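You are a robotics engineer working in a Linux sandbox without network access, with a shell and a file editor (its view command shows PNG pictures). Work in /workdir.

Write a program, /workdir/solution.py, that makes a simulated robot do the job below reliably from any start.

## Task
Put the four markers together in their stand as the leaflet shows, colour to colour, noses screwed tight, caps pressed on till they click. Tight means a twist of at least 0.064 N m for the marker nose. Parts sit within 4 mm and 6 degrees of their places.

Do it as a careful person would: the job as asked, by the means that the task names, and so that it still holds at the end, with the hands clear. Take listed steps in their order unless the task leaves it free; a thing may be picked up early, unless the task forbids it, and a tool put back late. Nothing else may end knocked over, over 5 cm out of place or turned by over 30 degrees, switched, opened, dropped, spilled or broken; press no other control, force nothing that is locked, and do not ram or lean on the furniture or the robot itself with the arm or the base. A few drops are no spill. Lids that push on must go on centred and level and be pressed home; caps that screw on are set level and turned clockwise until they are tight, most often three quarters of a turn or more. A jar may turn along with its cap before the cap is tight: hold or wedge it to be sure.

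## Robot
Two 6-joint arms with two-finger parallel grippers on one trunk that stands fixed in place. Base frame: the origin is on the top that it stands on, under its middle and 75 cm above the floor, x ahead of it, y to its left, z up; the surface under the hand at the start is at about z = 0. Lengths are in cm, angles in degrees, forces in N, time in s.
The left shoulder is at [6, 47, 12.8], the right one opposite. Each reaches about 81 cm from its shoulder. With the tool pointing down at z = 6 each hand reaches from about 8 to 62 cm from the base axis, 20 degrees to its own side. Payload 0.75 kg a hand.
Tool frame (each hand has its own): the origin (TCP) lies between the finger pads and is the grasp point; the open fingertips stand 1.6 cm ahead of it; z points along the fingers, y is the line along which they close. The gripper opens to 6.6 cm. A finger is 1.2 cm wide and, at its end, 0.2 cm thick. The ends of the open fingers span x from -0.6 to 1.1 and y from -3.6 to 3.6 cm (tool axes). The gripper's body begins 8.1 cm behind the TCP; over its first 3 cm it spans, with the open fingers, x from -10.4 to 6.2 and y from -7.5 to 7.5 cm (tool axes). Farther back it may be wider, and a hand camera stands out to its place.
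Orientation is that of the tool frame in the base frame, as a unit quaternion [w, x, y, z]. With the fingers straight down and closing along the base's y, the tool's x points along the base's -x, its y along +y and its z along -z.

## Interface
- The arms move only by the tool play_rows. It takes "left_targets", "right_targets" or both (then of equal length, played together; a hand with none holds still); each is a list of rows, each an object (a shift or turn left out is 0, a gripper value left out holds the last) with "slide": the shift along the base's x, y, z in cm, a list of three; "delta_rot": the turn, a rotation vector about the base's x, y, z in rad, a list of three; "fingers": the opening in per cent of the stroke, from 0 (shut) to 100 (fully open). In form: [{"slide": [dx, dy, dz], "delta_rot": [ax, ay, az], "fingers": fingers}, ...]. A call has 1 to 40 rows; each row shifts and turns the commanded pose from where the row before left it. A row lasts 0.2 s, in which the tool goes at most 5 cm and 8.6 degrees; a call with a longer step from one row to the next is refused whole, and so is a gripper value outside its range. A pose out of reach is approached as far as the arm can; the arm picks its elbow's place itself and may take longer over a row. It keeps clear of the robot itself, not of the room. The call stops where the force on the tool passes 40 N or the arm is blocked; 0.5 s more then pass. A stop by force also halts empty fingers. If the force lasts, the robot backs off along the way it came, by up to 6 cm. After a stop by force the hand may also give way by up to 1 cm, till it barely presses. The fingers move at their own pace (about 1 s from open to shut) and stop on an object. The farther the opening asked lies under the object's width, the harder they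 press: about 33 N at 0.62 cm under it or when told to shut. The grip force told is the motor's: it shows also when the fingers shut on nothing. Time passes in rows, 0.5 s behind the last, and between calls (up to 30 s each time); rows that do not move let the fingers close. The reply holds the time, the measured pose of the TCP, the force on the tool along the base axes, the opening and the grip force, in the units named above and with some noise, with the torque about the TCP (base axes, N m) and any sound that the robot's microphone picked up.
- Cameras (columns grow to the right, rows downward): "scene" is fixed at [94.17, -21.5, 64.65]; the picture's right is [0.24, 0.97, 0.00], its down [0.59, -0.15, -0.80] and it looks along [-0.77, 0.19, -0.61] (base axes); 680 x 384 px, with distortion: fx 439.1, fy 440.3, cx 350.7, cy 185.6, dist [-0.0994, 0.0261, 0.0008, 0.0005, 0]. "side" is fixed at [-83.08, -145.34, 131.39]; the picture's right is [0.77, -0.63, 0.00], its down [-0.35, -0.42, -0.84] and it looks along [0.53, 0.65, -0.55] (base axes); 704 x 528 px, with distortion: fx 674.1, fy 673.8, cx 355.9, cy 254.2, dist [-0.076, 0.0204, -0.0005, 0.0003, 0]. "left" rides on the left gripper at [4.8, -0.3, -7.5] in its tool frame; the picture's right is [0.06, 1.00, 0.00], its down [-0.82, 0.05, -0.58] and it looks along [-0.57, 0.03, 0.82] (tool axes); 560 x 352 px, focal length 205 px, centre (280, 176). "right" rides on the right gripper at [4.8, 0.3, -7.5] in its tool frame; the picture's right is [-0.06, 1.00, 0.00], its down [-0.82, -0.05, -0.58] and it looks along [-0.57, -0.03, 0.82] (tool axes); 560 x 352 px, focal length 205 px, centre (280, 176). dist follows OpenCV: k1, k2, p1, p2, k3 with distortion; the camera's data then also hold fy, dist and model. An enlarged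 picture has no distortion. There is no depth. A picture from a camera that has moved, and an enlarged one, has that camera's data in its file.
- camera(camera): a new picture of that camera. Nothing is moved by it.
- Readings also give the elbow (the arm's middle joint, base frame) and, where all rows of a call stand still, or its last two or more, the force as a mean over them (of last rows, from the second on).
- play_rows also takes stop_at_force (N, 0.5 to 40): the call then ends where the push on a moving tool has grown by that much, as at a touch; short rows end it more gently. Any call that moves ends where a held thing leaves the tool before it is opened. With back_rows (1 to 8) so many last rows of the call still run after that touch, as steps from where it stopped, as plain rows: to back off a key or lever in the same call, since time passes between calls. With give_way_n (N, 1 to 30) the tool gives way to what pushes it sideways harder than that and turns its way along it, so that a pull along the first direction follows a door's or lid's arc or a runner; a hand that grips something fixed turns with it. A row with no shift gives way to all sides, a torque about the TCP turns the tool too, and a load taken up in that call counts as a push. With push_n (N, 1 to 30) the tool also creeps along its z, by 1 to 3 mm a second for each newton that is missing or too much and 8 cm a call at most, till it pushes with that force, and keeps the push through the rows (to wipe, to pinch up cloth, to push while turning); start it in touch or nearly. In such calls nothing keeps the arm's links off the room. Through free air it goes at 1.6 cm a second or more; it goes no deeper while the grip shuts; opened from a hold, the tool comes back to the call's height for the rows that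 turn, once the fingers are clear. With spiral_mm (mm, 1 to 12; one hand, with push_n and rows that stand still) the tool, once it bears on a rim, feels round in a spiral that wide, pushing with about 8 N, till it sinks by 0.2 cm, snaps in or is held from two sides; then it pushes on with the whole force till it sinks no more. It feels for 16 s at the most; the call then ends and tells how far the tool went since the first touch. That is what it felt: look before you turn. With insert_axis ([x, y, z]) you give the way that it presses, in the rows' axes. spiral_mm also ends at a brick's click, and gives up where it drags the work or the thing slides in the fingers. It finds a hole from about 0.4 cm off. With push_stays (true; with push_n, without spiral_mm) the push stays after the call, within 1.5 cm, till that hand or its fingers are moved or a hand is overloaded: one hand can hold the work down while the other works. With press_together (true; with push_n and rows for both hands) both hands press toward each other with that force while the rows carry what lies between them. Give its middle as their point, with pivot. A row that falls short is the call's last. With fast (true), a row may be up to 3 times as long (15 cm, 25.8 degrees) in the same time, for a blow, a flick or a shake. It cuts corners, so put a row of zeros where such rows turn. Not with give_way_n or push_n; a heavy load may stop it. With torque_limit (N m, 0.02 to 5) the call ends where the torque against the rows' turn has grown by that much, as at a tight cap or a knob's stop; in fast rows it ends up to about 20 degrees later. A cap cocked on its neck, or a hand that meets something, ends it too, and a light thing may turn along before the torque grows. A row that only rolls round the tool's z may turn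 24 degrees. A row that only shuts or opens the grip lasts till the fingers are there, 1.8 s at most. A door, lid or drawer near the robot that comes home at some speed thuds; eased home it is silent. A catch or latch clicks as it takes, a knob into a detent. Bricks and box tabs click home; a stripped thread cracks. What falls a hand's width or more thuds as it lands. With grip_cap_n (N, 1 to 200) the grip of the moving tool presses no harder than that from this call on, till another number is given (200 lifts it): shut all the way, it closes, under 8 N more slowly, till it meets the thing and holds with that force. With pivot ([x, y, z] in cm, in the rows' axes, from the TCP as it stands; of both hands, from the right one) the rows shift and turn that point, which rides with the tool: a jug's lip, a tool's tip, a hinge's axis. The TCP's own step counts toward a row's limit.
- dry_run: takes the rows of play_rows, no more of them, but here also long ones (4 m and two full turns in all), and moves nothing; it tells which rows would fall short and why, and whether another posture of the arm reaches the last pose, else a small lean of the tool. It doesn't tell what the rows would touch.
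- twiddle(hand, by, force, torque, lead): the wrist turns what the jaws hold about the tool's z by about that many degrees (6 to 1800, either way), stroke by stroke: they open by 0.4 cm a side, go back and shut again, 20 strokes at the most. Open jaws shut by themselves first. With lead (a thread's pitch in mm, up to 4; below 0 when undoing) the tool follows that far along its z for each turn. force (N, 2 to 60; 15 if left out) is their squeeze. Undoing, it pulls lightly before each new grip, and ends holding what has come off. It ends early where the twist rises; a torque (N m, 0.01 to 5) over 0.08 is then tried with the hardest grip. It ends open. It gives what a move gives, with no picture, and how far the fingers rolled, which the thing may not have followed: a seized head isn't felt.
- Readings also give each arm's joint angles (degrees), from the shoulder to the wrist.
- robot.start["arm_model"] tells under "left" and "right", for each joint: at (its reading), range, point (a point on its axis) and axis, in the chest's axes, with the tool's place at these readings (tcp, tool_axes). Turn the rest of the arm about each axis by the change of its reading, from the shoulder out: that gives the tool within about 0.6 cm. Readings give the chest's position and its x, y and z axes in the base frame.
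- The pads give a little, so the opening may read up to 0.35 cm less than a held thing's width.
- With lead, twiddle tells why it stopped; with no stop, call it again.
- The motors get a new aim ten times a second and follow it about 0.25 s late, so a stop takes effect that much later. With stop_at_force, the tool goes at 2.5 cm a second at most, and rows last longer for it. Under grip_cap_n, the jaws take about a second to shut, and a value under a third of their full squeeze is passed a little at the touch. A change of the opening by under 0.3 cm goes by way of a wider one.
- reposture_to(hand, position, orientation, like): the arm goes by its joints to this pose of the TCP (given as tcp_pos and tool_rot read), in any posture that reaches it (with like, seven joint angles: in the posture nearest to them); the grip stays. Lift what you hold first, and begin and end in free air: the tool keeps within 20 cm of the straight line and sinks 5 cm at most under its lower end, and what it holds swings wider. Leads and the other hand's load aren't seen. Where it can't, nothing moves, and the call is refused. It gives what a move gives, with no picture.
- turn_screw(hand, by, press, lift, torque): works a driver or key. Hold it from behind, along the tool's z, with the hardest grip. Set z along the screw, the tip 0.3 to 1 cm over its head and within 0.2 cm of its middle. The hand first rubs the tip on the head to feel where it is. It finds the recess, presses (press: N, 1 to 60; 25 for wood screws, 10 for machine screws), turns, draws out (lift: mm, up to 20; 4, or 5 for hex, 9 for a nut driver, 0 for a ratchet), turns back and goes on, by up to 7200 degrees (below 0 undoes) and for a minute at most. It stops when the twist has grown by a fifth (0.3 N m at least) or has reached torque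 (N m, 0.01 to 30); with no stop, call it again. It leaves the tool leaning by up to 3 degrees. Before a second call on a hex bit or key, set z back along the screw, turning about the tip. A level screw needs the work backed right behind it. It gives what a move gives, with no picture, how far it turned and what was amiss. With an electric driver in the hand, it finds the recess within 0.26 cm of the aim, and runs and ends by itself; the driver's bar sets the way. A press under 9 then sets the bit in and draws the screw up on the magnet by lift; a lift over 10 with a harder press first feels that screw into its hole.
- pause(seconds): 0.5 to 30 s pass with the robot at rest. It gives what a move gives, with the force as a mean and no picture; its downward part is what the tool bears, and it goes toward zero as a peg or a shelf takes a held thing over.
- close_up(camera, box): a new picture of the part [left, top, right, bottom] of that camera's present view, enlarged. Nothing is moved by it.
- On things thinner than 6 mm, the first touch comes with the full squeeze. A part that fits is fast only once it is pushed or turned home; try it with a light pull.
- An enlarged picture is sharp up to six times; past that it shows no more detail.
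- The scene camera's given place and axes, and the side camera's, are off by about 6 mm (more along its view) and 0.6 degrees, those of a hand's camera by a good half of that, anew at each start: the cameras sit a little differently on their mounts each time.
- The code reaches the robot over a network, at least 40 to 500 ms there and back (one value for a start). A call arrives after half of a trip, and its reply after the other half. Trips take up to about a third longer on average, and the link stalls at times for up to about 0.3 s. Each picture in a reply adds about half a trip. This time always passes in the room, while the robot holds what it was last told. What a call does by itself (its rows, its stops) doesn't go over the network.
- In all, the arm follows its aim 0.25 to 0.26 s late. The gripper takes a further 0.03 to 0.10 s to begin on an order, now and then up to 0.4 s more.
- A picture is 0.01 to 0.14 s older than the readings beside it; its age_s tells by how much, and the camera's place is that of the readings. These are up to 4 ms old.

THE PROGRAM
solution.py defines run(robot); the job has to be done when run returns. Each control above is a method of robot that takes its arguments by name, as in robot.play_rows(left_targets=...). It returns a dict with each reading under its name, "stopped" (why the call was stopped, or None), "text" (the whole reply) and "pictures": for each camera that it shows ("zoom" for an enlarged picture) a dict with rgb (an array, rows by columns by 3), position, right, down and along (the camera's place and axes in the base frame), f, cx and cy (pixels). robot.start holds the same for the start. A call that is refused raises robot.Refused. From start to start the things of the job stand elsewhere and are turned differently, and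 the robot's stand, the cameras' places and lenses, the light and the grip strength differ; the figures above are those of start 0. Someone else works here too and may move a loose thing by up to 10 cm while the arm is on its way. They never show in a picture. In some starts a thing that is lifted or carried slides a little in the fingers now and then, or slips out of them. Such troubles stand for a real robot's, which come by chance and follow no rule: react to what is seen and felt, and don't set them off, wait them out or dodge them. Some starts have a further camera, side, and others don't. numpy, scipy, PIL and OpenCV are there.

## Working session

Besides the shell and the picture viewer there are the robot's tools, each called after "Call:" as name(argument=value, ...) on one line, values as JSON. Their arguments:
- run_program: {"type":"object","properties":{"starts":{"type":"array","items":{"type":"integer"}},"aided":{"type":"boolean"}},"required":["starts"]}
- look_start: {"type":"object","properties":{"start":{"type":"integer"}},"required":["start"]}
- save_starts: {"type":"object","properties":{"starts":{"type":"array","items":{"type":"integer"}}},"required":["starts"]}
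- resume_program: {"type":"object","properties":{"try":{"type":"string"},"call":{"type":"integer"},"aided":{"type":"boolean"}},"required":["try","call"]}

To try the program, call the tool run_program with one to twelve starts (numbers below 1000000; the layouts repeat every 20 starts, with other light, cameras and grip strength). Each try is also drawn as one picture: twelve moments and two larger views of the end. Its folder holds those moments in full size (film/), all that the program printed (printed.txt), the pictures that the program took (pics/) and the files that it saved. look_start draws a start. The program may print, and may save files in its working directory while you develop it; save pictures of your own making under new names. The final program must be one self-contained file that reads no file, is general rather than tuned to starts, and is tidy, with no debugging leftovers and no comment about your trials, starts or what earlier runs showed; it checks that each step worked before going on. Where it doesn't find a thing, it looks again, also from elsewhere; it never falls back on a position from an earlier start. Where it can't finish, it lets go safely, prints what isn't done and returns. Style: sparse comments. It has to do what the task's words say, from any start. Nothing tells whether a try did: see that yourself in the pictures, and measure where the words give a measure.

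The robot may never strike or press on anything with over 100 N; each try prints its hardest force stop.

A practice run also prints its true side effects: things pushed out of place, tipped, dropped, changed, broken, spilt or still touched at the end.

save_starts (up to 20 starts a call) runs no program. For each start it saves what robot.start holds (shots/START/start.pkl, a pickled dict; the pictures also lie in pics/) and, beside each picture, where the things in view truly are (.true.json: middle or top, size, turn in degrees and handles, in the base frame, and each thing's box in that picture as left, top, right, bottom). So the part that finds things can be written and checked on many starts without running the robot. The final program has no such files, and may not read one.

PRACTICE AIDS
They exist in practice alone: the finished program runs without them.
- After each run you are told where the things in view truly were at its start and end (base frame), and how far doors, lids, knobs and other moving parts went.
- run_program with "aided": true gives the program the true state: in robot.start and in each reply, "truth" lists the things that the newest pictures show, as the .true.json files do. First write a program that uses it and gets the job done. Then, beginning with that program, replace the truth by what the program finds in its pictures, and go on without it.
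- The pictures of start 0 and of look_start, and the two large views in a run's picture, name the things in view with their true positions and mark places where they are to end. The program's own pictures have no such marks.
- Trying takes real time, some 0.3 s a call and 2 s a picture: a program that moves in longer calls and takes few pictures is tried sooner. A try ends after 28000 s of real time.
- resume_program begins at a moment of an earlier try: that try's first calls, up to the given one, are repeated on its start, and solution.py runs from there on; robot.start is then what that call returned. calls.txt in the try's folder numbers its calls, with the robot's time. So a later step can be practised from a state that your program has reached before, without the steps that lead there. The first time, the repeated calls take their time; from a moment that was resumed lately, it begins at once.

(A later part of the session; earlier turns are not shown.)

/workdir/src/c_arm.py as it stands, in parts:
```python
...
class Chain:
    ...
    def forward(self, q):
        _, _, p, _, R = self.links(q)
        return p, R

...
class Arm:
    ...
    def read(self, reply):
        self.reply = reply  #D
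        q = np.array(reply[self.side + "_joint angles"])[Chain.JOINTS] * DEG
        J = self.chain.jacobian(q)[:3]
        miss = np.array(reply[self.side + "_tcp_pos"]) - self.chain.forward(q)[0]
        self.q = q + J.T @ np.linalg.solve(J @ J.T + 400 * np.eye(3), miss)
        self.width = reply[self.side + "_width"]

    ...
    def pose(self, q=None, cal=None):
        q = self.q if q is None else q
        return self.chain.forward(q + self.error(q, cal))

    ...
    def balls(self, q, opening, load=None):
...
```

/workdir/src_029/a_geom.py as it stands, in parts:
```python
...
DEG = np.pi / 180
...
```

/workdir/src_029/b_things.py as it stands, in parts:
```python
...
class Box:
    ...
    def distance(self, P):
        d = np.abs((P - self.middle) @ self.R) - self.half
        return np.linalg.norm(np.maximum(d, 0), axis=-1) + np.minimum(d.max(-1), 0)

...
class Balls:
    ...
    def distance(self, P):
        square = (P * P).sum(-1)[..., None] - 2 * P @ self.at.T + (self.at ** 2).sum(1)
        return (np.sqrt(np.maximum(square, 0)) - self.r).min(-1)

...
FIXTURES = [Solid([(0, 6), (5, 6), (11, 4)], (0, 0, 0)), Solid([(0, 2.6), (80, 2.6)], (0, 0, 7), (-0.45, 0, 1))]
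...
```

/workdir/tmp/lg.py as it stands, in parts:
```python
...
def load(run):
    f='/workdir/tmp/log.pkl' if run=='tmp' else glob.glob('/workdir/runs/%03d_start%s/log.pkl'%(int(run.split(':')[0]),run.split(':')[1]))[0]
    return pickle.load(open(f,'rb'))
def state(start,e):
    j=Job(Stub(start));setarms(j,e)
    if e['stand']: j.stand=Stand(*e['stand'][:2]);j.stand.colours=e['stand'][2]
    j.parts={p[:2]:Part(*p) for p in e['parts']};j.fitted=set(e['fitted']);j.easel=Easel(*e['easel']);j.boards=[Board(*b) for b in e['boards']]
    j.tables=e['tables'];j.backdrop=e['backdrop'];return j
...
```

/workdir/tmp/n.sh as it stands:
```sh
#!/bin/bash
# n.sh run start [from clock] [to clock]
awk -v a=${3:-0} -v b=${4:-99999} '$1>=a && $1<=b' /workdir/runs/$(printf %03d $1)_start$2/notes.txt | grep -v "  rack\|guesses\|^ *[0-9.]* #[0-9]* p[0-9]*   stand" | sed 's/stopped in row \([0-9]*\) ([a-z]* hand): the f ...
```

```bash
cd /workdir/tmp; ./n.sh 30 613 | sed -n 30,54p; cat dbg.py; cat ../exp/log.py; ls ../runs/030_start613 | head -30
```

```text
 221.4 #111 p30 over [ 0.06 1.11 -3.72]
 225.3 #114 p30 over [ 0.07 -0.39 -2.16]
 227.6 #115 p30 enter [ 1.15 -1.26 2.83] STOP7 [-1.7, 1.2, -1.7]
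 230.2 #116 p30 sink short 0.01 None False [1.1, -1.5, 5.2]
 232.7 #117 p30 let go [-0.01 -0.01 0. ]
 234.4 #119 p31 inspect blue barrel [-0.06 0.01 0. ] [0.06 0.4 ] merit 0.81 agree 0.90
 234.4 #119 p31 pick black barrel [32.3 34.2 5.55] left lean 0 spin 60
 240.5 #121 p32 sight black barrel [-0.23 -0.1 -0.05] [-0. 0.01 1. ] share 0.89 agree 0.57 [0.58 0.52 0.56 0.89 0.89]
 247.8 #124 p32 at grip [ 0.04 0.14 -0.09]
 250.8 #126 p32 insert black barrel [ 5.85 10.85 3.7 ] spin 315
 274.0 #133 p34 align [0.86 0.97] agree 0.97 slid [ 0.01 0.02 -0.04] tilt [ 0.87 -0.19] miss [-0.13 -0.4 7.91] tool [0.02 0.11 0.09]
 280.0 #137 p36 align [0.86 0.98] agree 0.97 slid [-0.01 -0. 0.03] tilt [0.25 0.16] miss [-0.14 -0.11 1.49] tool [-0.01 0.19 0.05]
 285.2 #140 p36 over [ 0.5 -1.09 -3.86]
 289.3 #143 p36 over [ 0.5 -0.23 -3.03]
 291.5 #144 p36 enter [ 0.26 -0.34 5.14] None [-0.1, -0.1, 1.8]
 295.3 #146 p36 sink short 0.10 STOP1 False [-0.2, 1.1, -0.7]
 296.6 #147 p36 let go [0. 0.02 0.01]
 298.3 #149 p37 inspect black barrel [-0.06 -0.01 0.05] [ 0.2 -0.23] merit 0.83 agree 0.88
 298.3 #149 p37 pick red barrel [20.7 34.2 5.55] left lean 0 spin 15
 304.3 #151 p38 sight red barrel [-0.2 -0.09 -0.14] [0. 0.01 1. ] share 0.93 agree 0.86 [0.92 0.68 0.6 0.93 0.93]
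 311.6 #154 p38 at grip [ 0.04 -0.02 -0.04]
 314.4 #156 p38 insert red barrel [12.36 13.14 3.7 ] spin 330
 327.2 #158 p38 ! ["right hand out of reach, approached as far as the arm can: row 35 (row 35: the arm would meet the robot's body; short by 3.3 cm and 5.0 degrees)"] None
 328.4 #159 p38 ! ["right hand out of reach, approached as far as the arm can: row 1 (row 1: the arm would meet the robot's body; short by 2.5 cm and 4.0 degrees)"] None
 329.6 #160 p38 ! ["right hand out of reach, approached as far as the arm can: row 1 (row 1: the arm would meet the robot's body; short by 3.7 cm and 5.0 degrees)"] None
from lg import *
import re
VERT=Solid([(0,0.01),(45,0.01)],(0,0,0))
def gaps(a,q):
    b=a.balls(q,6.6);g=[(t.distance(b[:,:3])-b[:,3]) for t in FIXTURES[:2]+[VERT]]
    return [x.min() for x in g],[int(x.argmin()) for x in g],b[g[1].argmin(),:3].round(1),b[g[2].argmin(),:3].round(1)
def rep(r,i,side,key,spin_in):
    start,log=load(r);j=state(start,log[i]);arm=j.arms[side];eye=j.partner(arm)
    L=open('/workdir/runs/%03d_start%s/notes.txt'%(int(r.split(':')[0]),r.split(':')[1])).read()
    lean=int(re.findall(r'pick %s %s .*lean (-?\d+)'%key[::-1],L)[0])
    part=j.parts.pop(key);arm.load=gripped(part,part.shape['grips'][0],lean*DEG);arm.width=2*part.radius
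    aim=j.mouth(arm.load);gap=j.first_hover(arm.load);spin=spin_in*DEG
    busy=[arm.solve(*tool_pose(arm.load, at, spin), margin=1.0) for at in (aim.raised(gap), aim, j.release(arm.load))]
    def follow(a):
        def f(path,**k):
            a.q=path[-1];return True
        return f
    for a in j.arms.values(): a.follow=follow(a)
    j.make_room(arm,busy);arm.q=busy[0]
    j.post_eye(eye,aim,spin,busy,[]);g=gaps(eye,eye.q);print(r,eye.side,(eye.q/DEG).round(),np.round(g[0],1),*g[1:],(eye.cal[:6]/DEG).round(1))
rep('29:609',60,'left',('cartridge','blue'),255)
rep('28:507',90,'right',('nose','blue'),285)
rep('25:408',46,'left',('cartridge','black'),285)
rep('25:413',126,'left',('cap','red'),285)
R=[]
for d in sorted(glob.glob('/workdir/runs/02[589]_*')):
    start,log=pickle.load(open(d+'/log.pkl','rb'));j=Job(Stub(start));seen=set()
    for i,e in enumerate(log[20:],20):
        setarms(j,e)
        for a in j.arms.values():
            k=(a.side,*np.round(a.q,1))
            if k in seen: continue
            seen.add(k);g=gaps(a,a.q);R.append((d[-12:],i,a.side,g))
for k in (1,2):
    print(k,len(R))
    for r in sorted(R,key=lambda r:r[3][0][k])[:12]: print(r[:3],np.round(r[3][0],1),*r[3][1:])

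import pickle, time, traceback
np.set_printoptions(precision=2, suppress=True, linewidth=250)
DEV=dict(job=None,clock=0,calls=0,log=[],lines=[],truth=None)
def note(*a):
    DEV['lines'].append('%6.1f #%d p%d '%(DEV['clock'],DEV['calls'],len(DEV['log'])-1)+' '.join(map(str,a)))
    if a[0]=='TROUBLE':
        DEV['troubles']=DEV.get('troubles',0)+1
        if DEV['troubles']>MAX_TROUBLES: raise RuntimeError('dev cap')
MAX_TROUBLES=10
def watch(job): DEV['job']=job
def _state(j):
    st=j.stand
    return dict(arms={k:dict(q=a.q.copy(),width=a.width,cal=a.cal.copy(),load=a.load and (a.load.kind,a.load.colour,a.load.o.copy(),a.load.axis.copy())) for k,a in j.arms.items()},
        stand=st and (st.o.copy(),heading(st.R[:,0]),list(st.colours)),parts=[(*k,v.o.copy(),v.axis.copy()) for k,v in j.parts.items()],fitted=set(j.fitted),
        easel=(j.easel.o.copy(),heading(j.easel.R[:,0])),boards=[(b.middle,heading(b.R[:,0]),b.rails) for b in j.boards],tables=j.tables,backdrop=j.backdrop)
class Spy:
    def __init__(s, robot): s.r=robot; s.start=robot.start; s.Refused=robot.Refused
    def play_rows(s, **k):
        DEV['calls']+=1;r=s.r.play_rows(**k); DEV['clock']=r['clock']
        h=[l for l in r['text'].split('\n') if 'heard' in l or 'out of reach' in l]
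        if h or r['stopped'] and not('stop_at_force' in k or 'torque_limit' in k): note('    !',h,r['stopped'])
        if DEV.get('watch') is not None and r.get('truth'):
            x=_rel_of(r['truth'],DEV['watch'])
            if x and x!=DEV.get('last'): DEV['last']=x;note('      rel',x)
        return r
    def keep(s, r, cam, name):
        DEV['calls']+=1;p=dict(r['pictures'][name]); p['rgb']=cv2.imencode('.jpg',p['rgb'],[cv2.IMWRITE_JPEG_QUALITY,93])[1]
        DEV['log'].append(dict(cam=cam,pic=p,clock=DEV['clock'],call=DEV['calls'],truth=r.get('truth'),**_state(DEV['job'])))
        return r
    def camera(s, camera): return s.keep(s.r.camera(camera=camera), camera, camera)
    def close_up(s, camera, box): return s.keep(s.r.close_up(camera=camera, box=box), camera, 'zoom')
_look=Room.look
def _look2(self,*a,**k):
    v=_look(self,*a,**k);v.entry=DEV['log'][-1];return v
Room.look=_look2
_refine=refine
def refine(views,bodies,reaches,others=(),shifts=()):
    r=_refine(views,bodies,reaches,others,shifts)
    for v,_ in views:
        if hasattr(v,'entry'): v.entry['fit']=(v.C.copy(),v.R.copy(),[(b.kind,b.colour,b.o.copy(),b.axis.copy()) for b,_ in bodies if isinstance(b,Part)],DEV['job'].stand and (DEV['job'].stand.o.copy(),heading(DEV['job'].stand.R[:,0])))
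    return r
_run=run
def run(robot):
    t0=time.time()
    try: _run(Spy(robot))
    except Exception: note(traceback.format_exc());print(traceback.format_exc()[-600:])
    finally:
        print('clock %.0f cpu %.0f real %.0f pics %d'%(DEV['clock'],time.process_time(),time.time()-t0,len(DEV['log'])))
        open('notes.txt','w').write('\n'.join(DEV['lines'])+'\n')
        st=dict(robot.start);st['pictures']={k:{**p,'rgb':np.zeros(p['rgb'].shape,np.uint8)} for k,p in st['pictures'].items()}
        pickle.dump((st,DEV['log']),open('log.pkl','wb'))
calls.txt
film
film.png
log.pkl
notes.txt
pics
printed.txt
solution.py
```

```bash
cd /workdir/tmp; cat lg.py; sed -n 150,172p ../runs/030_start613/calls.txt | cut -c1-250
```

```text
from dev import *
def load(run):
    f='/workdir/tmp/log.pkl' if run=='tmp' else glob.glob('/workdir/runs/%03d_start%s/log.pkl'%(int(run.split(':')[0]),run.split(':')[1]))[0]
    return pickle.load(open(f,'rb'))
def state(start,e):
    j=Job(Stub(start));setarms(j,e)
    if e['stand']: j.stand=Stand(*e['stand'][:2]);j.stand.colours=e['stand'][2]
    j.parts={p[:2]:Part(*p) for p in e['parts']};j.fitted=set(e['fitted']);j.easel=Easel(*e['easel']);j.boards=[Board(*b) for b in e['boards']]
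    j.tables=e['tables'];j.backdrop=e['backdrop'];return j
def view(j,e):
    old={k:(a.q,a.width,a.load,a.cal) for k,a in j.arms.items()};setarms(j,e);v=View(unpack(e),j.arms,e['cam'])
    for k,a in j.arms.items(): a.q,a.width,a.load,a.cal=old[k]
    return v
def show(start,log,i,scale=1,raw=False,gain=1.0):
    e=log[i];j=state(start,e);v=view(j,e);B=[]
    if 'fit' in e and not raw:
        v.C,v.R,parts,st=e['fit'];B=[Part(*p) for p in parts]+([Stand(*st)] if st else [])
    im=draw(v,B,scale,gain=gain);cv2.putText(im,'%d %s'%(i,e['cam']),(4,16),0,.55,(0,128,255),2);return im
def tile(ims,cols=3,name='/workdir/tmp/m.png'):
    h=max(i.shape[0] for i in ims);w=max(i.shape[1] for i in ims);ims=[cv2.copyMakeBorder(i,0,h-i.shape[0],0,w-i.shape[1],0) for i in ims]
    cols=min(cols,len(ims));ims+=[0*ims[0]]*(-len(ims)%cols);cv2.imwrite(name,np.vstack([np.hstack(ims[k:k+cols]) for k in range(0,len(ims),cols)]))
if __name__=='__main__':
    a=sys.argv[1:];raw='raw' in a;sc=2 if 'x2' in a else 1;g=2. if 'g2' in a else 1.;a=[x for x in a if x not in('raw','x2','g2')];ims=[]
    for x in a:
        if ':' in x or x=='tmp': start,log=load(x)
        else: ims.append(show(start,log,int(x),sc,raw,g))
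    tile(ims,3 if sc==1 else 2)
150 304.3 s play_rows
151 304.8 s close_up
152 307.7 s play_rows
153 309.5 s play_rows
154 311.6 s play_rows
155 313.0 s play_rows
156 314.4 s play_rows
157 318.4 s play_rows
158 327.2 s play_rows
159 328.4 s play_rows
160 329.6 s play_rows
161 330.8 s play_rows
162 331.9 s play_rows
163 333.1 s play_rows
164 334.3 s play_rows
165 335.6 s play_rows
166 336.8 s play_rows
167 338.1 s play_rows
168 339.2 s play_rows
169 340.4 s play_rows
170 341.6 s play_rows
171 343.0 s play_rows
172 346.4 s play_rows
```

```bash
cd /workdir/tmp; cat > d613.py <<'E'
from lg import *
start,log=load('30:613')
print(start['arm_model']['right']['range'])
for i in range(36,min(len(log),44)):
    e=log[i];j=state(start,e);a=j.arms['right'];b=a.balls(a.q,6.6)
    g=[(t.distance(b[:,:3])-b[:,3]) for t in FIXTURES]
    print(i,e['cam'],e['clock'],(a.q/DEG).round(),a.pose()[0].round(1),a.chain.forward(a.q)[0].round(1),[(round(x.min(),1),int(x.argmin())) for x in g],(a.cal[:6]/DEG).round(1))
    if i==len(log)-1 or i==43:
        print(b[28:].round(1))
E
timeout 100 python3 d613.py; ls ../runs/030_start613/film; cat ../runs/030_start613/printed.txt | head -30
```

```text
[[-175.0, 175.0], [-104.0, 70.0], [0.0, 0.0], [2.0, 178.0], [-175.0, 175.0], [-105.0, 126.0], [-175.0, 175.0]]
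36 right 280.0 [140.  37.  57. -53. 103. 105.] [-19.7  -4.5  18.4] [-20.   -4.6  19.6] [(np.float64(15.6), 14), (np.float64(6.6), 43), (np.float64(2.8), 61), (np.float64(45.6), 0)] [-0.6  0.   0.9  1.4 -0.7  0.4]
37 right 298.3 [140.  37.  57. -53. 103. 105.] [-19.7  -4.5  18.4] [-20.   -4.6  19.6] [(np.float64(15.6), 14), (np.float64(6.6), 43), (np.float64(2.8), 61), (np.float64(45.6), 0)] [-0.6  0.   0.9  1.4 -0.7  0.4]
38 left 304.3 [140.  37.  57. -53. 103. 105.] [-19.7  -4.5  18.4] [-20.   -4.6  19.6] [(np.float64(15.6), 14), (np.float64(6.6), 43), (np.float64(2.8), 61), (np.float64(45.6), 0)] [-0.6  0.   0.9  1.4 -0.7  0.4]
[[-22.3 -12.8  25.    2.1]
 [-23.5 -10.7  25.    2.1]
 [-24.7  -8.6  24.9   2.1]
 [-25.9  -6.5  24.9   2.1]
 [-27.1  -4.4  24.9   2.1]
 [-28.3  -2.4  24.8   2.1]
 [-23.3 -13.4  23.4   2.1]
 [-24.5 -11.3  23.4   2.1]
 [-25.7  -9.2  23.3   2.1]
 [-26.9  -7.1  23.3   2.1]
 [-28.1  -5.1  23.2   2.1]
 [-29.3  -3.   23.2   2.1]
 [-27.4  -8.9  20.8   1. ]
 [-28.2  -9.3  19.3   1.4]
 [-22.7  -7.1  32.9   3. ]
 [-23.7  -5.4  32.9   3. ]
 [-25.4  -7.5  30.5   1.8]
 [-27.8  -9.   26.1   3.6]
 [-30.6 -10.5  28.5   4.3]
 [-33.8 -12.3  30.2   5. ]
 [-30.5 -15.3  30.6   4.5]
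 [-27.3 -18.   31.    4.5]
 [-24.1 -20.8  31.4   4.5]
 [-20.9 -23.6  31.8   4.5]
 [-17.7 -26.4  32.2   4.5]
 [-14.5 -29.2  32.6   4.5]
 [-11.3 -31.9  33.    4.5]
 [-10.  -33.1  31.5   4.5]
 [ -8.8 -34.1  30.1   4.5]
 [ -7.6 -35.2  28.6   4.5]
 [ -6.3 -36.3  27.2   4.5]
 [ -5.1 -37.3  25.8   4.5]
 [ -3.9 -38.4  24.3   4.5]
 [ -2.7 -39.5  22.9   4.5]]
00_0s.png
01_27s.png
02_45s.png
03_73s.png
04_119s.png
05_149s.png
06_179s.png
07_225s.png
08_285s.png
09_365s.png
10_428s.png
11_522s.png
red barrel: the right hand cannot watch the red barrel go in
red barrel: there is no place to set the red barrel down
red barrel: there is no place to set the red barrel down
^
  File "solution.py", line 2279, in attempt
    step(*arguments)
    ~~~~^^^^^^^^^^^^
  File "solution.py", line 2301, in work
    self.clear_hands()
    ~~~~~~~~~~~~~~~~^^
  File "solution.py", line 2289, in clear_hands
    self.attempt(self.withdraw, arm)
    ~~~~~~~~~~~~^^^^^^^^^^^^^^^^^^^^
  File "solution.py", line 2282, in attempt
    note("TROUBLE", trouble)  #D
    ~~~~^^^^^^^^^^^^^^^^^^^^
  File "solution.py", line 2325, in note
    if DEV['troubles']>MAX_TROUBLES: raise RuntimeError('dev cap')
                                     ^^^^^^^^^^^^^^^^^^^^^^^^^^^^^
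RuntimeError: dev cap

clock 522 cpu 62 real 767 pics 39
```

View /workdir/runs/030_start613/film.png

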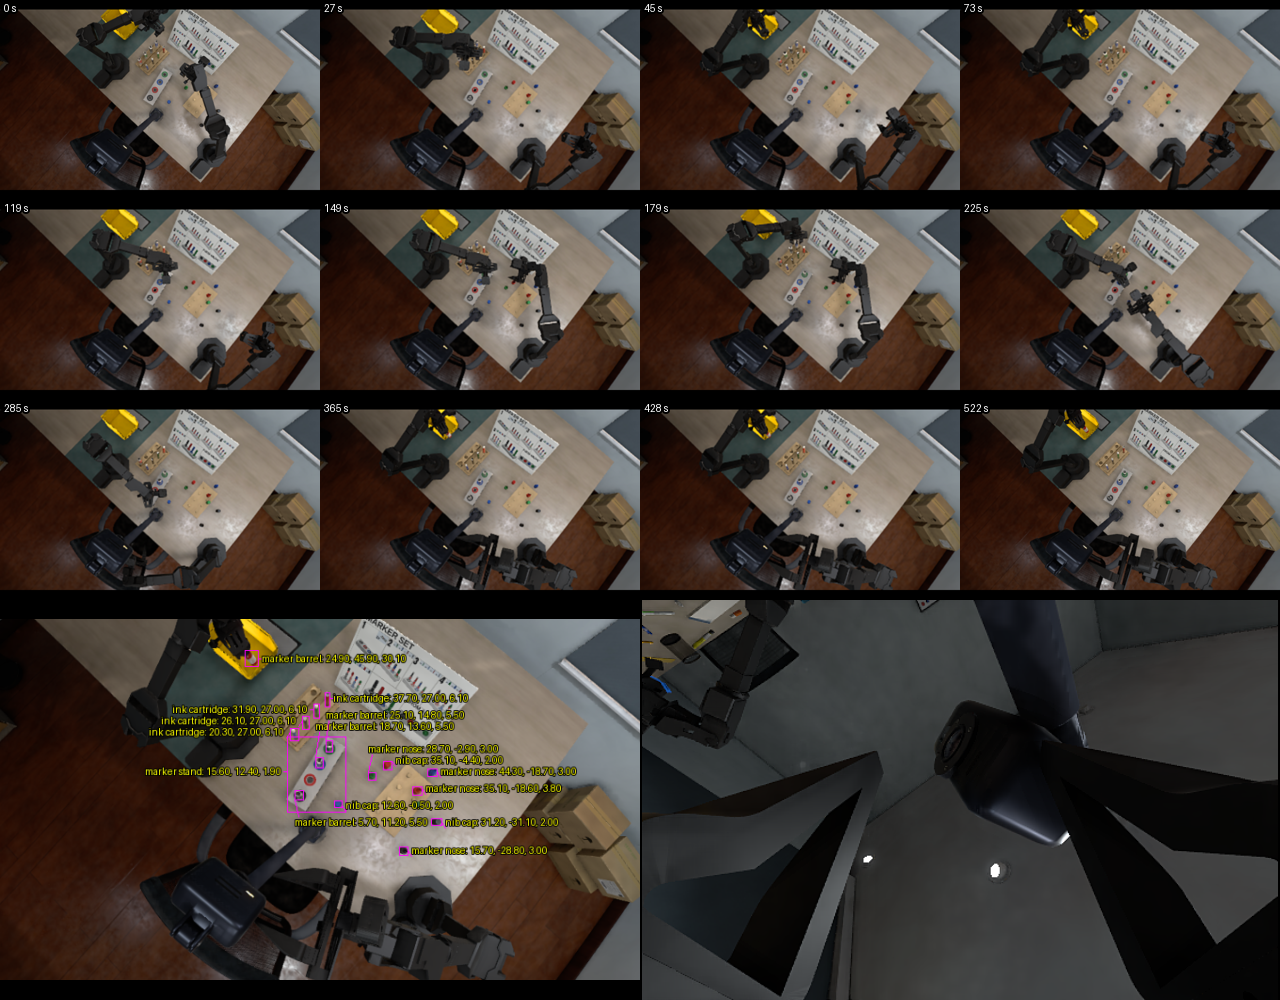

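```bash
cd /workdir/tmp; ./n.sh 30 614 | grep -n "black nose" | head -3; ./n.sh 30 614 | awk '$1>640' | head -70; grep -n '"side"\|keep_out' ../src/*.py
```

```text
5: 65.2 #42 p19 stock [49.55 9.48 0.7 ] [array([33.2, 30. , 0. ]), array([ 33.2, -16.8, 0. ])] [] [('blue cap', [19.5, -25.1, 1.2]), ('black nose', [15.4, -13.8, 1.1])]
121: 523.3 #298 p72 sight black nose [ 0.11 -0.18 -0.38] [-0.95 -0.09 -0.3 ] share 0.86 agree 0.93 [0.78 0.79 0.85 0.78 0.78 0.86 0.86 0.25 0.86 0.8 ]
122: 523.3 #298 p72 sight black nose [ 1.64 -0.46 -0.07] [ 0.83 0.47 -0.31] share 0.21 agree 0.79 [0.12 0.1 0.15 0.18 0.21 0.15 0.16 0.08 0.13 0.14]
 641.1 #342 p86 shift [-0.7 -0. 0. ]
 641.1 #342 p86 align [0.8 0.92 0.84 0.9 ] agree 0.94 slid [-0.03 -0. 0.07] tilt [0.17 0.2 ] miss [ 0.04 -0.14 1.64] tool [-0.02 -0.6 0.13]
 648.0 #345 p86 over [ 0.53 -0.45 -2.73]
 649.5 #346 p86 over [ 0.91 -0.08 -1.89]
 653.1 #349 p86 over [-0.12 -0.08 -3.7 ]
 655.5 #350 p86 enter [-0.52 0.47 -1.37] None [-0.2, 2.3, 0.5]
 657.5 #351 p86 enter [-0.53 -0.11 1.73] None [-0.3, 0.6, 2.2]
 658.8 #352 p86 enter [-0.56 -0.45 1.91] None [-0.5, 3.1, 5.3]
 660.2 #355 p88 shift [0. 0.35 0. ]
 660.2 #355 p88 align [0.68 0.94 0.77 0. ] agree 0.92 slid [ 0.28 0.03 -0.2 ] tilt [ 0.52 -0.18] miss [-0.35 0.47 -0.02] tool [-0.09 -0.08 0.48]
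 669.2 #360 p90 shift [-0.35 -0. -0. ]
 669.2 #360 p90 align [0.65 0.94 0.53 0.07] agree 0.91 slid [-0.02 -0. 0.06] tilt [1.08 0.65] miss [0.03 0.12 1.16] tool [ 0.06 -0.39 -0.06]
 676.8 #364 p92 shift [-0.35 -0.7 -0. ]
 676.8 #364 p92 align [0.56 0.96 0.58 0.5 ] agree 0.78 slid [-0.12 -0.05 -0.09] tilt [3.8 2.58] miss [-0.09 0.26 0.59] tool [-0.04 -0.2 -0.73]
 686.7 #368 p94 shift [-0.7 -0.7 -0. ]
 686.7 #368 p94 align [0.51 0.98 0.52 0.54] agree 0.81 slid [-0.14 -0.01 0.23] tilt [ 0.14 -0.26] miss [0.35 0.09 0.86] tool [ 0.11 -0.65 -0.57]
 691.8 #369 p94 over [-3.35 0.51 -4.18]
 693.4 #370 p94 over [-1.4 1.02 -2.65]
 695.0 #371 p94 over [ 0.18 0.76 -3.23]
 701.5 #377 p94 over [ 0.1 0.1 -5.27]
 704.1 #378 p94 enter [-0.08 0.35 1.29] None [0.6, 0.7, 0.9]
 705.6 #379 p94 enter [-0.47 0.18 7.65] None [-0.8, -0.8, 1.8]
 707.0 #382 p96 shift [ 0.35 -0. -0. ]
 707.0 #382 p96 align [0.31 0.91 0.79 0. ] agree 0.71 slid [ 0.6 -0.05 -0.46] tilt [-0.29 0.56] miss [-0.34 0.51 -0.55] tool [0.05 0.27 0.18]
 720.9 #389 p98 shift [ 0.7 -0.7 -0. ]
 720.9 #389 p98 align [0.47 0.99 0.6 0.39] agree 0.86 slid [ 0.04 0.01 -0.06] tilt [ 0.57 -0.79] miss [0.15 1.18 2.02] tool [-0.03 0.43 -0.6 ]
 736.0 #395 p100 shift [-0.35 -0.35 -0. ]
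 736.0 #395 p100 align [0.57 0.98 0.48 0.45] agree 0.87 slid [ 0.01 0. -0.06] tilt [-0.06 -1.23] miss [-0.18 0.47 2.2 ] tool [ 0.05 -0.01 -0.41]
 744.9 #400 p102 shift [0. 0.35 0. ]
 744.9 #400 p102 align [0.56 0.94 0.45 0.33] agree 0.91 slid [-0.23 0.03 -0. ] tilt [-0.22 -3.98] miss [-0.04 0.28 2.95] tool [-0.16 0.08 0.37]
 754.4 #405 p104 shift [-0.7 -0.7 -0. ]
 754.4 #405 p104 align [0.58 0.97 0.5 0.23] agree 0.84 slid [-0.58 -0.03 -0.42] tilt [ 3.61 -0.61] miss [ 0.36 -0.05 2.24] tool [ 0.43 -0.45 -0.53]
 764.0 #410 p106 shift [-0.35 0.35 0. ]
 764.0 #410 p106 align [0.66 0.99 0.4 0.39] agree 0.95 slid [ 0.39 0.02 -0.06] tilt [-4.24 -0.07] miss [-0.35 0.03 2.72] tool [ 0.1 -0.3 0.32]
 773.2 #415 p108 shift [0.7 0. 0. ]
 773.2 #415 p108 align [0.52 0.97 0.39 0.62] agree 0.91 slid [-0.11 -0.04 -0.17] tilt [-2.29 2.06] miss [-1.03 1.04 2.48] tool [-0.09 0.52 0.06]
 782.4 #420 p110 shift [0. 0.35 0. ]
 782.4 #420 p110 align [0.48 0.99 0.39 0.36] agree 0.94 slid [-0.17 0.11 -0.02] tilt [-3.11 -3.32] miss [-0.11 -0.15 2.27] tool [ 0.06 -0.06 0.31]
 791.5 #425 p112 shift [-0.35 0.35 0. ]
 791.5 #425 p112 align [0.45 0.97 0.36 0.38] agree 0.99 slid [-0.25 0.06 -0.43] tilt [-2.45 -2.82] miss [-0.34 -0.17 2.25] tool [-0.01 -0.09 0.27]
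 791.5 #425 p112 TROUBLE the black nose does not go in
 830.5 #445 p119 stand [20.14 13.03 3.7 ] -166.2066485004739 0.99568345323741
 830.5 #445 p119 stock [49.69 9.42 0.7 ] [array([33.2, 30. , 0. ]), array([ 33.2, -16.4, 0. ])] [('cap', 'red')] [('black barrel', [29.9, 14.8, 5.5]), ('red barrel', [23.5, 13.2, 5.5]), ('gr
 857.5 #459 p126 stand [20.14 13.03 3.7 ] -166.3030614154245 0.9356548069644209
 857.5 #459 p126 stock [49.71 9.46 0.7 ] [array([33.2, 30. , 0. ]), array([ 33.2, -16.8, 0. ])] [] [('black barrel', [29.9, 14.8, 5.5]), ('red barrel', [23.5, 13.2, 5.5]), ('green barrel', [
 857.5 #459 p126 insert black nose [29.9 14.79 10.25] spin 120
 880.0 #464 p128 shift [0. 0. 0.]
 880.0 #464 p128 align [0.36 0.96 0.15 0.28] agree 0.94 slid [ 0.02 -0.01 -1.28] tilt [ 0.83 -4.03] miss [ 1.02 -0.79 5.79] tool [-0.01 0.09 -0.19]
 901.4 #469 p130 shift [-0.7 -0.35 -0. ]
 901.4 #469 p130 align [0.32 0.95 0.2 0.27] agree 0.80 slid [ 0.28 -0.01 -0.02] tilt [2. 1.18] miss [0.41 0.03 4.96] tool [ 0.47 0.15 -0.29]
 909.4 #473 p132 shift [-0. 0.7 0. ]
 909.4 #473 p132 align [0.34 0.93 0.35 0.38] agree 0.88 slid [ 0.01 0.01 -0.7 ] tilt [ 3.34 -1.31] miss [-0.04 -0.26 6.51] tool [-0.04 0.27 0.44]
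 918.1 #477 p134 shift [0. 0.7 0. ]
 918.1 #477 p134 align [0.19 0.8 0.31 0.4 ] agree 0.62 slid [-0.18 0. -0.36] tilt [ 2.77 -1.36] miss [-0.23 0.12 6.44] tool [-0.23 0.24 0.6 ]
 918.1 #477 p134 TROUBLE the black nose is not in the fingers as it should be
 924.5 #479 p134 TROUBLE there is no place to set the black nose down
 929.5 #481 p134 TROUBLE there is no place to set the black nose down
 961.9 #498 p141 stand [20.14 13.03 3.7 ] -166.23275462192035 0.9301994301994302
 961.9 #498 p141 stock [49.71 9.46 0.7 ] [array([33.2, 30. , 0. ]), array([ 32.8, -16.4, 0. ])] [] [('black barrel', [29.9, 14.8, 5.5]), ('red barrel', [23.5, 13.2, 5.5]), ('green barrel', [
 961.9 #498 p141 insert black nose [29.9 14.8 10.25] spin 90
 976.4 #503 p143 shift [0. 0. 0.]
 976.4 #503 p143 align [0.38 0.94 0.31 0.38] agree 0.91 slid [-0.05 0.03 -0.24] tilt [ 1.47 -0.61] miss [ 0.06 -0.05 5.4 ] tool [ 0.04 -0.01 -0.18]
1002.7 #509 p145 shift [-0. 0.35 0. ]
1002.7 #509 p145 align [0.39 0.81 0.22 0.37] agree 0.78 slid [-0.27 -0.02 0.21] tilt [ 0.41 -0.81] miss [0.04 0.01 5.83] tool [0.02 0.02 0.17]
1011.0 #513 p147 shift [-0.35 0.35 0. ]
1011.0 #513 p147 align [0.35 0.86 0.02 0.15] agree 0.69 slid [-0.06 0. -0.17] tilt [ 0.43 -0.94] miss [-0.05 -0.11 5.85] tool [0.18 0.01 0.25]
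1019.9 #517 p149 shift [-0.35 0.35 0. ]
1019.9 #517 p149 align [0.36 0.78 0.28 0.37] agree 0.98 slid [-0.14 0. -0.04] tilt [ 0.77 -0.98] miss [-0. -0.03 5.89] tool [ 0.13 -0.04 0.32]
1019.9 #517 p149 TROUBLE the black nose is not in the fingers as it should be
1026.7 #519 p149 TROUBLE there is no place to set the black nose down
../src/h_room.py:14:        self.keep_out = []                      # space to stay clear of, beyond the known things
../src/h_room.py:20:        every = FIXTURES + self.keep_out + [TABLE_END, self.easel, self.stand] + list(self.parts.values())
../src/j_survey.py:44:        if "side" in self.robot.start["pictures"]:
../src/j_survey.py:45:            yield self.look("side", np.array([25.0, 2, 0]), 55)
../src/j_survey.py:51:        self.keep_out = [UNKNOWN]
../src/j_survey.py:72:        self.keep_out = [UNKNOWN]
../src/j_survey.py:81:        self.keep_out = []
```

View /workdir/runs/030_start614/film.png

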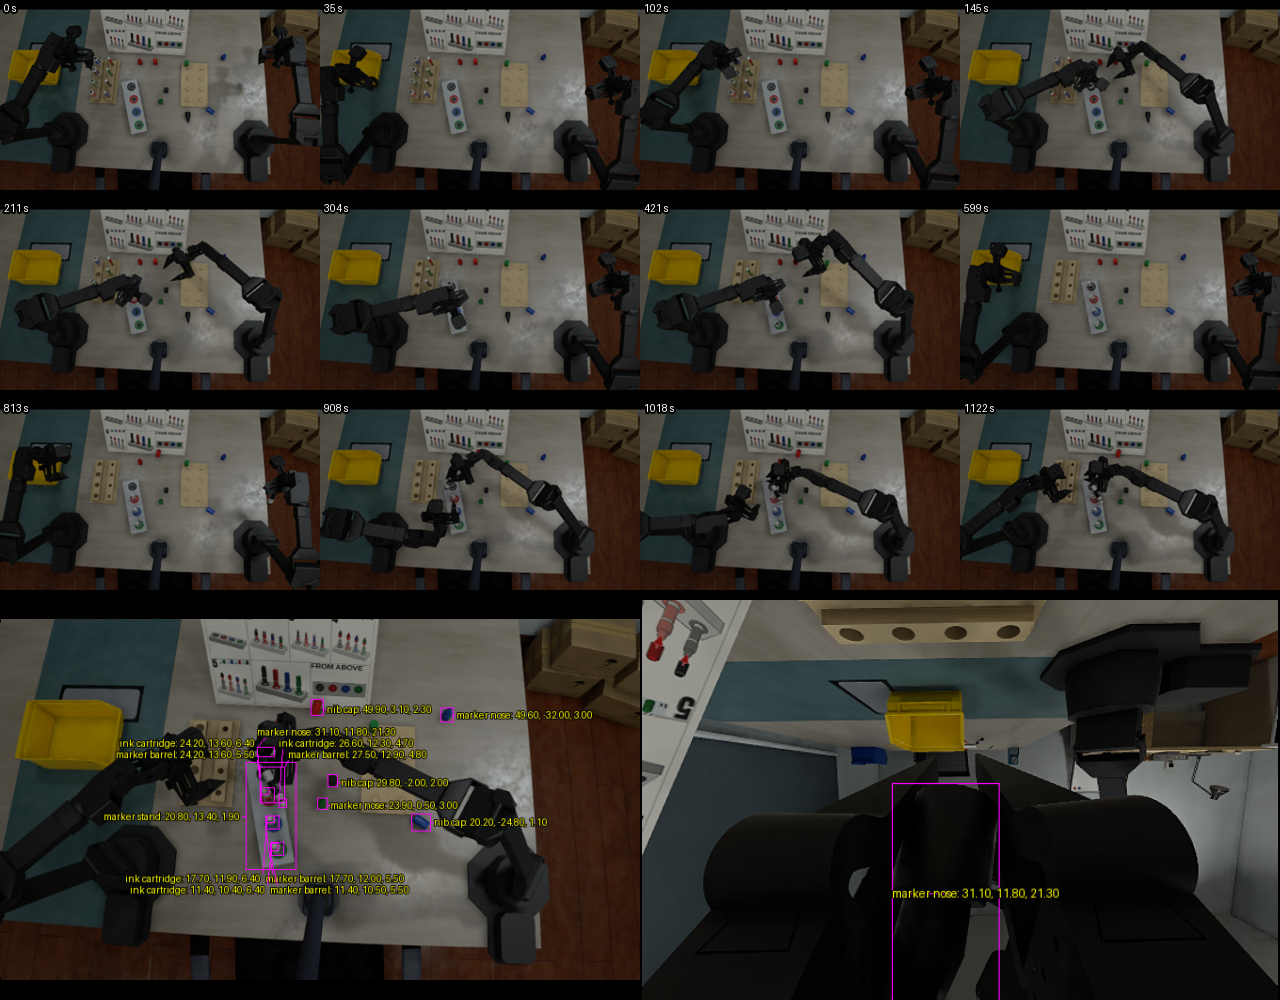

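```bash
cd /workdir/tmp; ./n.sh 30 614 523 641.2; python3 lg.py 30:614 74 75 83 84 85 86 87 88 89 90 91 92
```

```text
 523.3 #298 p72 sight black nose [ 0.11 -0.18 -0.38] [-0.95 -0.09 -0.3 ] share 0.86 agree 0.93 [0.78 0.79 0.85 0.78 0.78 0.86 0.86 0.25 0.86 0.8 ]
 523.3 #298 p72 sight black nose [ 1.64 -0.46 -0.07] [ 0.83 0.47 -0.31] share 0.21 agree 0.79 [0.12 0.1 0.15 0.18 0.21 0.15 0.16 0.08 0.13 0.14]
 523.3 #298 p72 pick black nose [ 15.41 -13.84 1.07] right lean 66 spin 0
 531.1 #300 p73 sight black nose [ 0.81 -0.43 -0.19] [-0.95 -0.1 -0.3 ] share 0.83 agree 0.89 [0.83 0.82 0.82 0.83 0.83 0.06 0.13 0.11 0.1 0.34]
 536.3 #302 p73 at grip [-0.01 0.04 0.04]
 539.6 #304 p73 insert black nose [29.55 15.42 10.25] spin 105
 556.9 #310 p75 shift [-0. -0.35 -0. ]
 556.9 #310 p75 align [0.55 0.99 0.82 0.82] agree 0.92 slid [-0.11 0.03 -0.2 ] tilt [ 1.37 -2.07] miss [-0.28 0.18 5.53] tool [-0.1 -0.08 -0.19]
 568.2 #311 p75 ! ['left hand out of reach, approached as far as the arm can: row 31 (row 31: the arm is stretched; short by 1.3 cm and 6.0 degrees)'] None
 572.1 #312 p75 ! ['left hand out of reach, approached as far as the arm can: row 5 (row 5: the arm is stretched; short by 1.1 cm and 1.0 degrees)'] None
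 577.5 #313 p75 ! ['left hand out of reach, approached as far as the arm can: row 18 (row 18: the arm is stretched; short by 0.9 cm and 2.0 degrees)'] None
 582.0 #314 p75 ! [] stopped in row 16 (left hand): the arm was blocked; the commanded pose is now the measured one
 582.0 #314 p75 TROUBLE the left arm was stopped: stopped in row 16 (left hand): the arm was blocked; the commanded pose is now the measured one
 618.6 #334 p82 stand [19.98 13.31 3.7 ] -164.752841787992 0.992816091954023
 618.6 #334 p82 stock [49.67 9.42 0.7 ] [array([33.2, 30. , 0. ]), array([ 33.2, -16.4, 0. ])] [] [('black barrel', [29.7, 15.3, 5.5]), ('red barrel', [23.3, 13.6, 5.5]), ('green barrel', [1
 618.6 #334 p82 insert black nose [29.69 15.33 10.25] spin 30
 635.5 #339 p84 shift [-0.7 -0. 0. ]
 635.5 #339 p84 align [0.84 0.99 0.88 0.83] agree 0.93 slid [ 0.09 0.01 -0.18] tilt [0.28 0.66] miss [ 0.26 -0.71 5.37] tool [ 0. -0.48 0.11]
 641.1 #342 p86 shift [-0.7 -0. 0. ]
 641.1 #342 p86 align [0.8 0.92 0.84 0.9 ] agree 0.94 slid [-0.03 -0. 0.07] tilt [0.17 0.2 ] miss [ 0.04 -0.14 1.64] tool [-0.02 -0.6 0.13]
```

View /workdir/tmp/m.png

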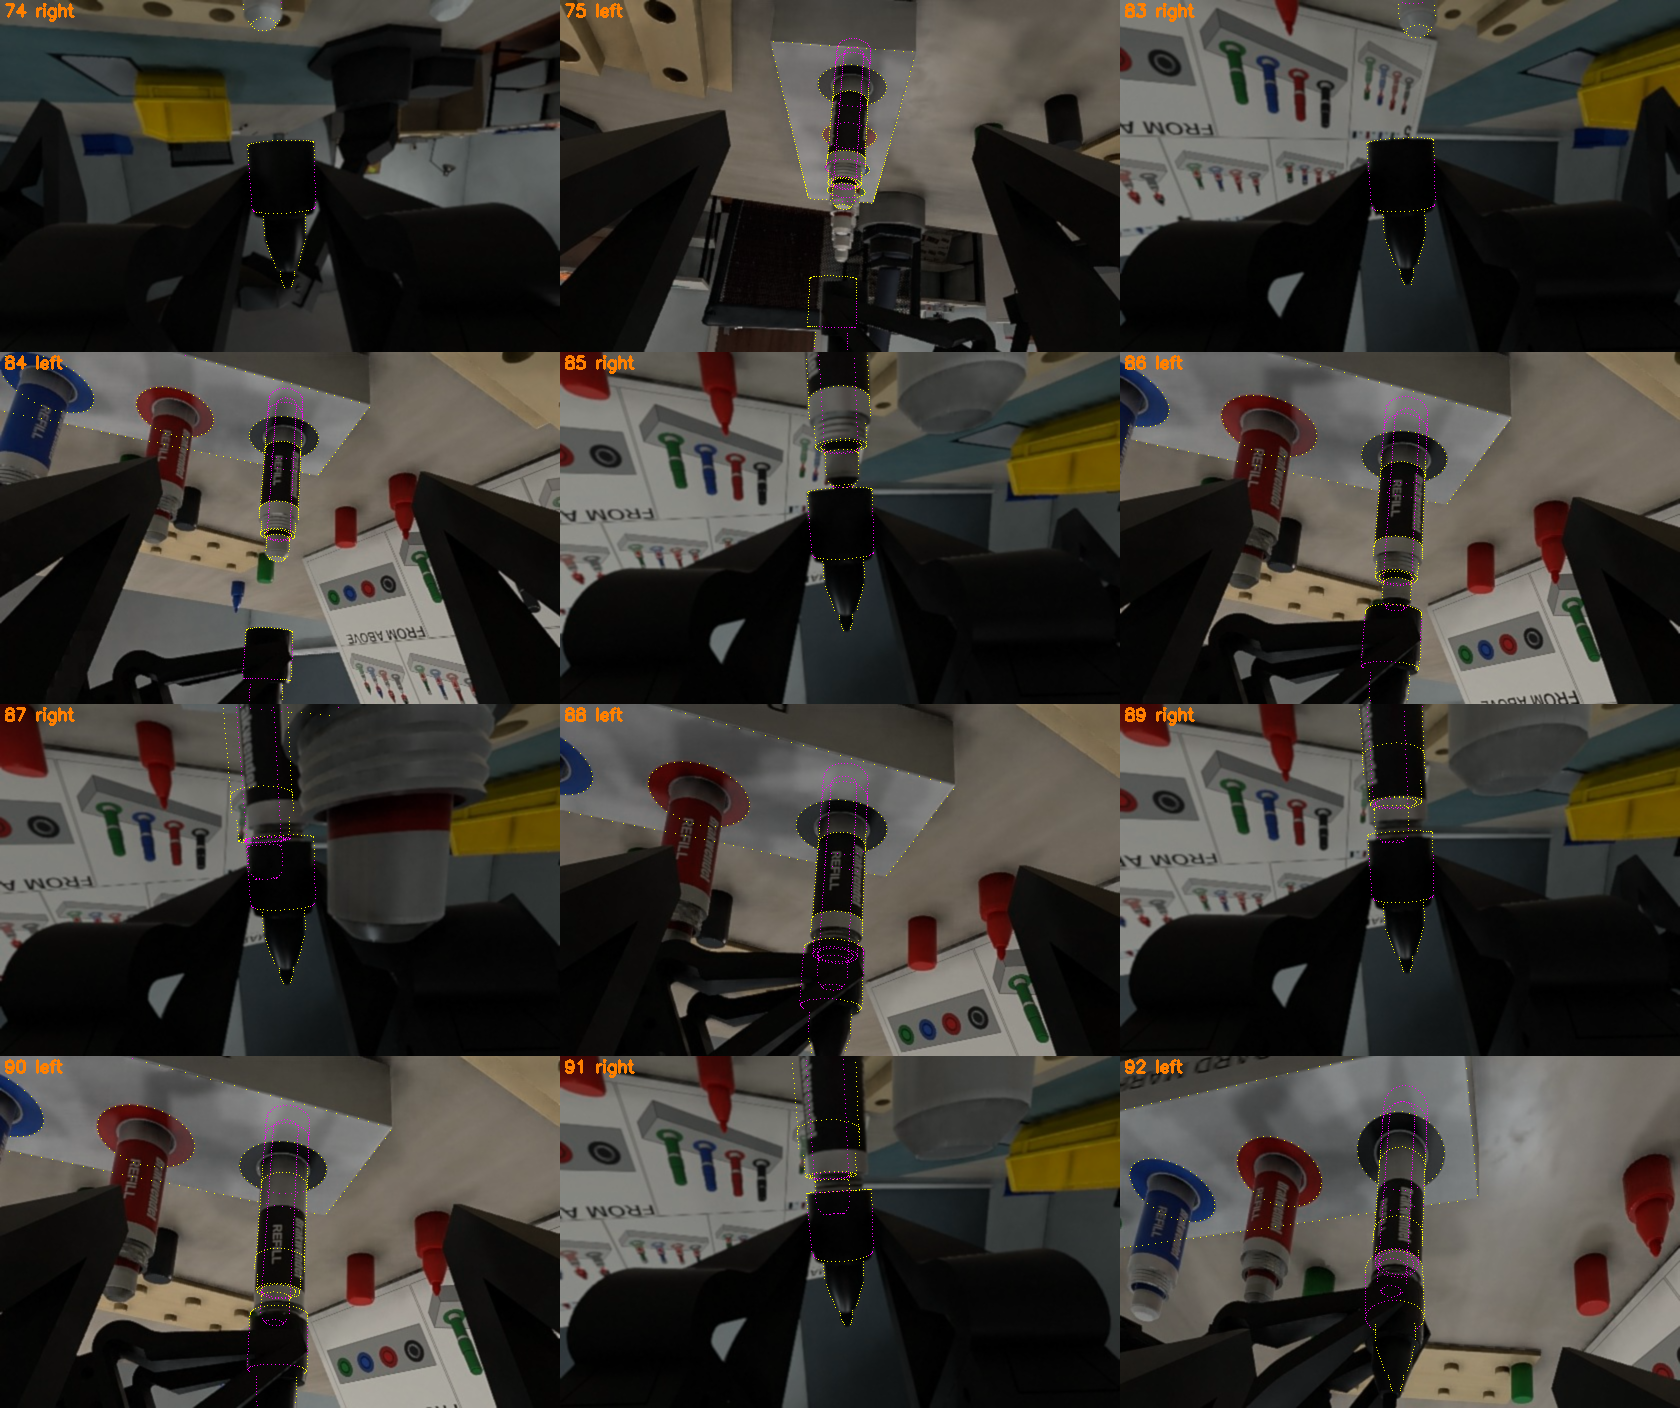

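```bash
cd /workdir/tmp; cat > nb.py <<'E'
import glob,re,sys
import numpy as np
rows=[]
for d in sorted(glob.glob('/workdir/runs/02[2-9]_*')+glob.glob('/workdir/runs/03*')):
    try: L=open(d+'/notes.txt').read().split('\n')
    except: continue
    cur=None;lean=0
    for i,l in enumerate(L):
        m=re.search(r'pick \w+ nose.*lean (-?\d+)',l)
        if m: lean=int(m[1])
        m=re.search(r' insert (\w+) (\w+)',l)
        if m:
            cur=dict(d=d[-12:],c=m[1],lean=lean,z=[],after=None,ent=None) if m[2]=='nose' else None
            if cur: rows.append(cur)
        if cur is None: continue
        if ' enter [' in l: cur['ent']=float(re.search(r'enter \[(.*?)\]',l)[1].split()[2])/10
        elif ' align ' in l and cur['ent'] is not None:
            v=[float(x) for x in re.search(r'miss \[(.*?)\]',l)[1].split()];cur['z'].append((round(cur['ent'],2),v[2],round(float(np.hypot(*v[:2])),2),float(re.search(r'align \[(.*?)\]',l)[1].split()[0])));cur['ent']=None
        elif ' inspect ' in l:
            v=re.findall(r'\[(.*?)\]',l);cur['after']=(float(v[0].split()[2]),round(float(np.hypot(*map(float,v[1].split()))),1));cur=None
print(len(rows))
z=np.array([r['z'][0][1] for r in rows if r['z']]);print(np.percentile(z,[0,5,25,50,75,90,95,100]))
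for r in rows:
    if len(r['z'])!=1 or r['lean']>=52 or not r['after'] or r['after'][1]>3: print(r['d'],r['c'],r['lean'],r['z'],r['after'])
E
timeout 100 python3 nb.py
```

```text
235
[-0.31 -0.27 -0.25 -0.24 -0.22 -0.19 -0.17  1.09]
022_start304 blue 66 [(0.16, -0.2, 0.02, 0.8)] (0.6, 0.1)
022_start310 blue 28 [(0.22, -0.22, 0.21, 0.83)] (0.39, 5.4)
022_start311 green 0 [(0.21, -0.24, 0.01, 0.82)] (0.41, 9.6)
022_start314 black 66 [(-0.47, 1.09, 0.16, 0.3)] None
022_start314 black 66 [] None
022_start314 black 66 [] None
022_start314 green 0 [(0.01, -0.06, 0.12, 0.52), (-0.03, -0.01, 0.07, 0.51), (0.25, -0.21, 0.09, 0.81)] (0.52, 0.1)
022_start314 black 66 [(0.08, 0.05, 0.08, 0.79), (-0.02, -0.13, 0.04, 0.78)] (0.7, 0.2)
025_start404 blue 66 [(-0.12, -0.21, 0.01, 0.82)] (0.49, 8.2)
025_start406 blue 66 [(0.2, -0.21, 0.11, 0.77)] (0.69, 0.1)
025_start412 green 52 [(0.16, -0.18, 0.02, 0.8)] (0.69, 0.2)
027_start404 green 28 [(0.19, -0.21, 0.02, 0.79)] (0.44, 7.0)
028_start502 black 0 [(0.02, -0.05, 0.3, 0.78), (0.2, -0.23, 0.04, 0.72)] (0.52, 0.1)
028_start502 red 0 [(0.19, -0.18, 0.04, 0.86)] (0.72, 9.3)
028_start502 blue 15 [(0.07, -0.05, 0.25, 0.8), (0.17, -0.21, 0.05, 0.79)] (0.47, 0.1)
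028_start504 blue 66 [] (0.07, 0.0)
028_start504 blue 66 [(0.18, -0.18, 0.04, 0.77)] (0.64, 0.2)
028_start505 red 0 [] (0.24, 0.2)
028_start505 red 66 [(0.18, -0.19, 0.04, 0.81)] (0.62, 0.1)
028_start507 blue 0 [] None
028_start507 black 28 [(0.01, -0.07, 0.15, 0.81), (0.18, -0.23, 0.02, 0.81)] (0.64, 0.2)
028_start509 black 40 [] (0.11, 0.1)
028_start509 black 66 [(-0.28, 0.29, 0.34, 0.57), (-0.08, 0.11, 0.35, 0.58), (-0.23, 0.13, 0.05, 0.66), (-0.1, 0.15, 0.19, 0.59), (-0.25, 0.22, 0.38, 0.53), (-0.22, 0.11, 0.4, 0.54), (-0.2, 0.13, 0.13, 0.5), (-0.16, 0.14, 0.38, 0.51)] None
028_start511 black 28 [] (0.12, 0.2)
028_start511 black 66 [(0.19, -0.22, 0.03, 0.78)] (0.56, 0.1)
028_start514 black 66 [(-0.1, -0.14, 0.23, 0.73)] (0.72, 20.8)
028_start514 red 0 [(0.19, -0.17, 0.04, 0.78)] (0.34, 6.5)
028_start514 green 66 [(0.23, -0.18, 0.27, 0.77)] (0.55, 0.2)
028_start518 blue 0 [] (1.0, 15.1)
029_start604 blue 66 [(0.24, -0.25, 0.03, 0.9)] (0.78, 8.2)
029_start606 blue 66 [(0.2, -0.22, 0.03, 0.82)] (0.66, 0.1)
029_start611 green 0 [(0.14, -0.27, 0.01, 0.84)] (0.35, 9.2)
030_start612 green 52 [(0.23, -0.2, 0.02, 0.79)] (0.61, 0.1)
030_start614 black 66 [] None
030_start614 black 66 [(0.19, -0.02, 0.59, 0.68), (0.77, -0.55, 0.61, 0.31)] None
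030_start614 black 66 [] None
030_start614 black 66 [] None
030_start614 black 66 [] None
```

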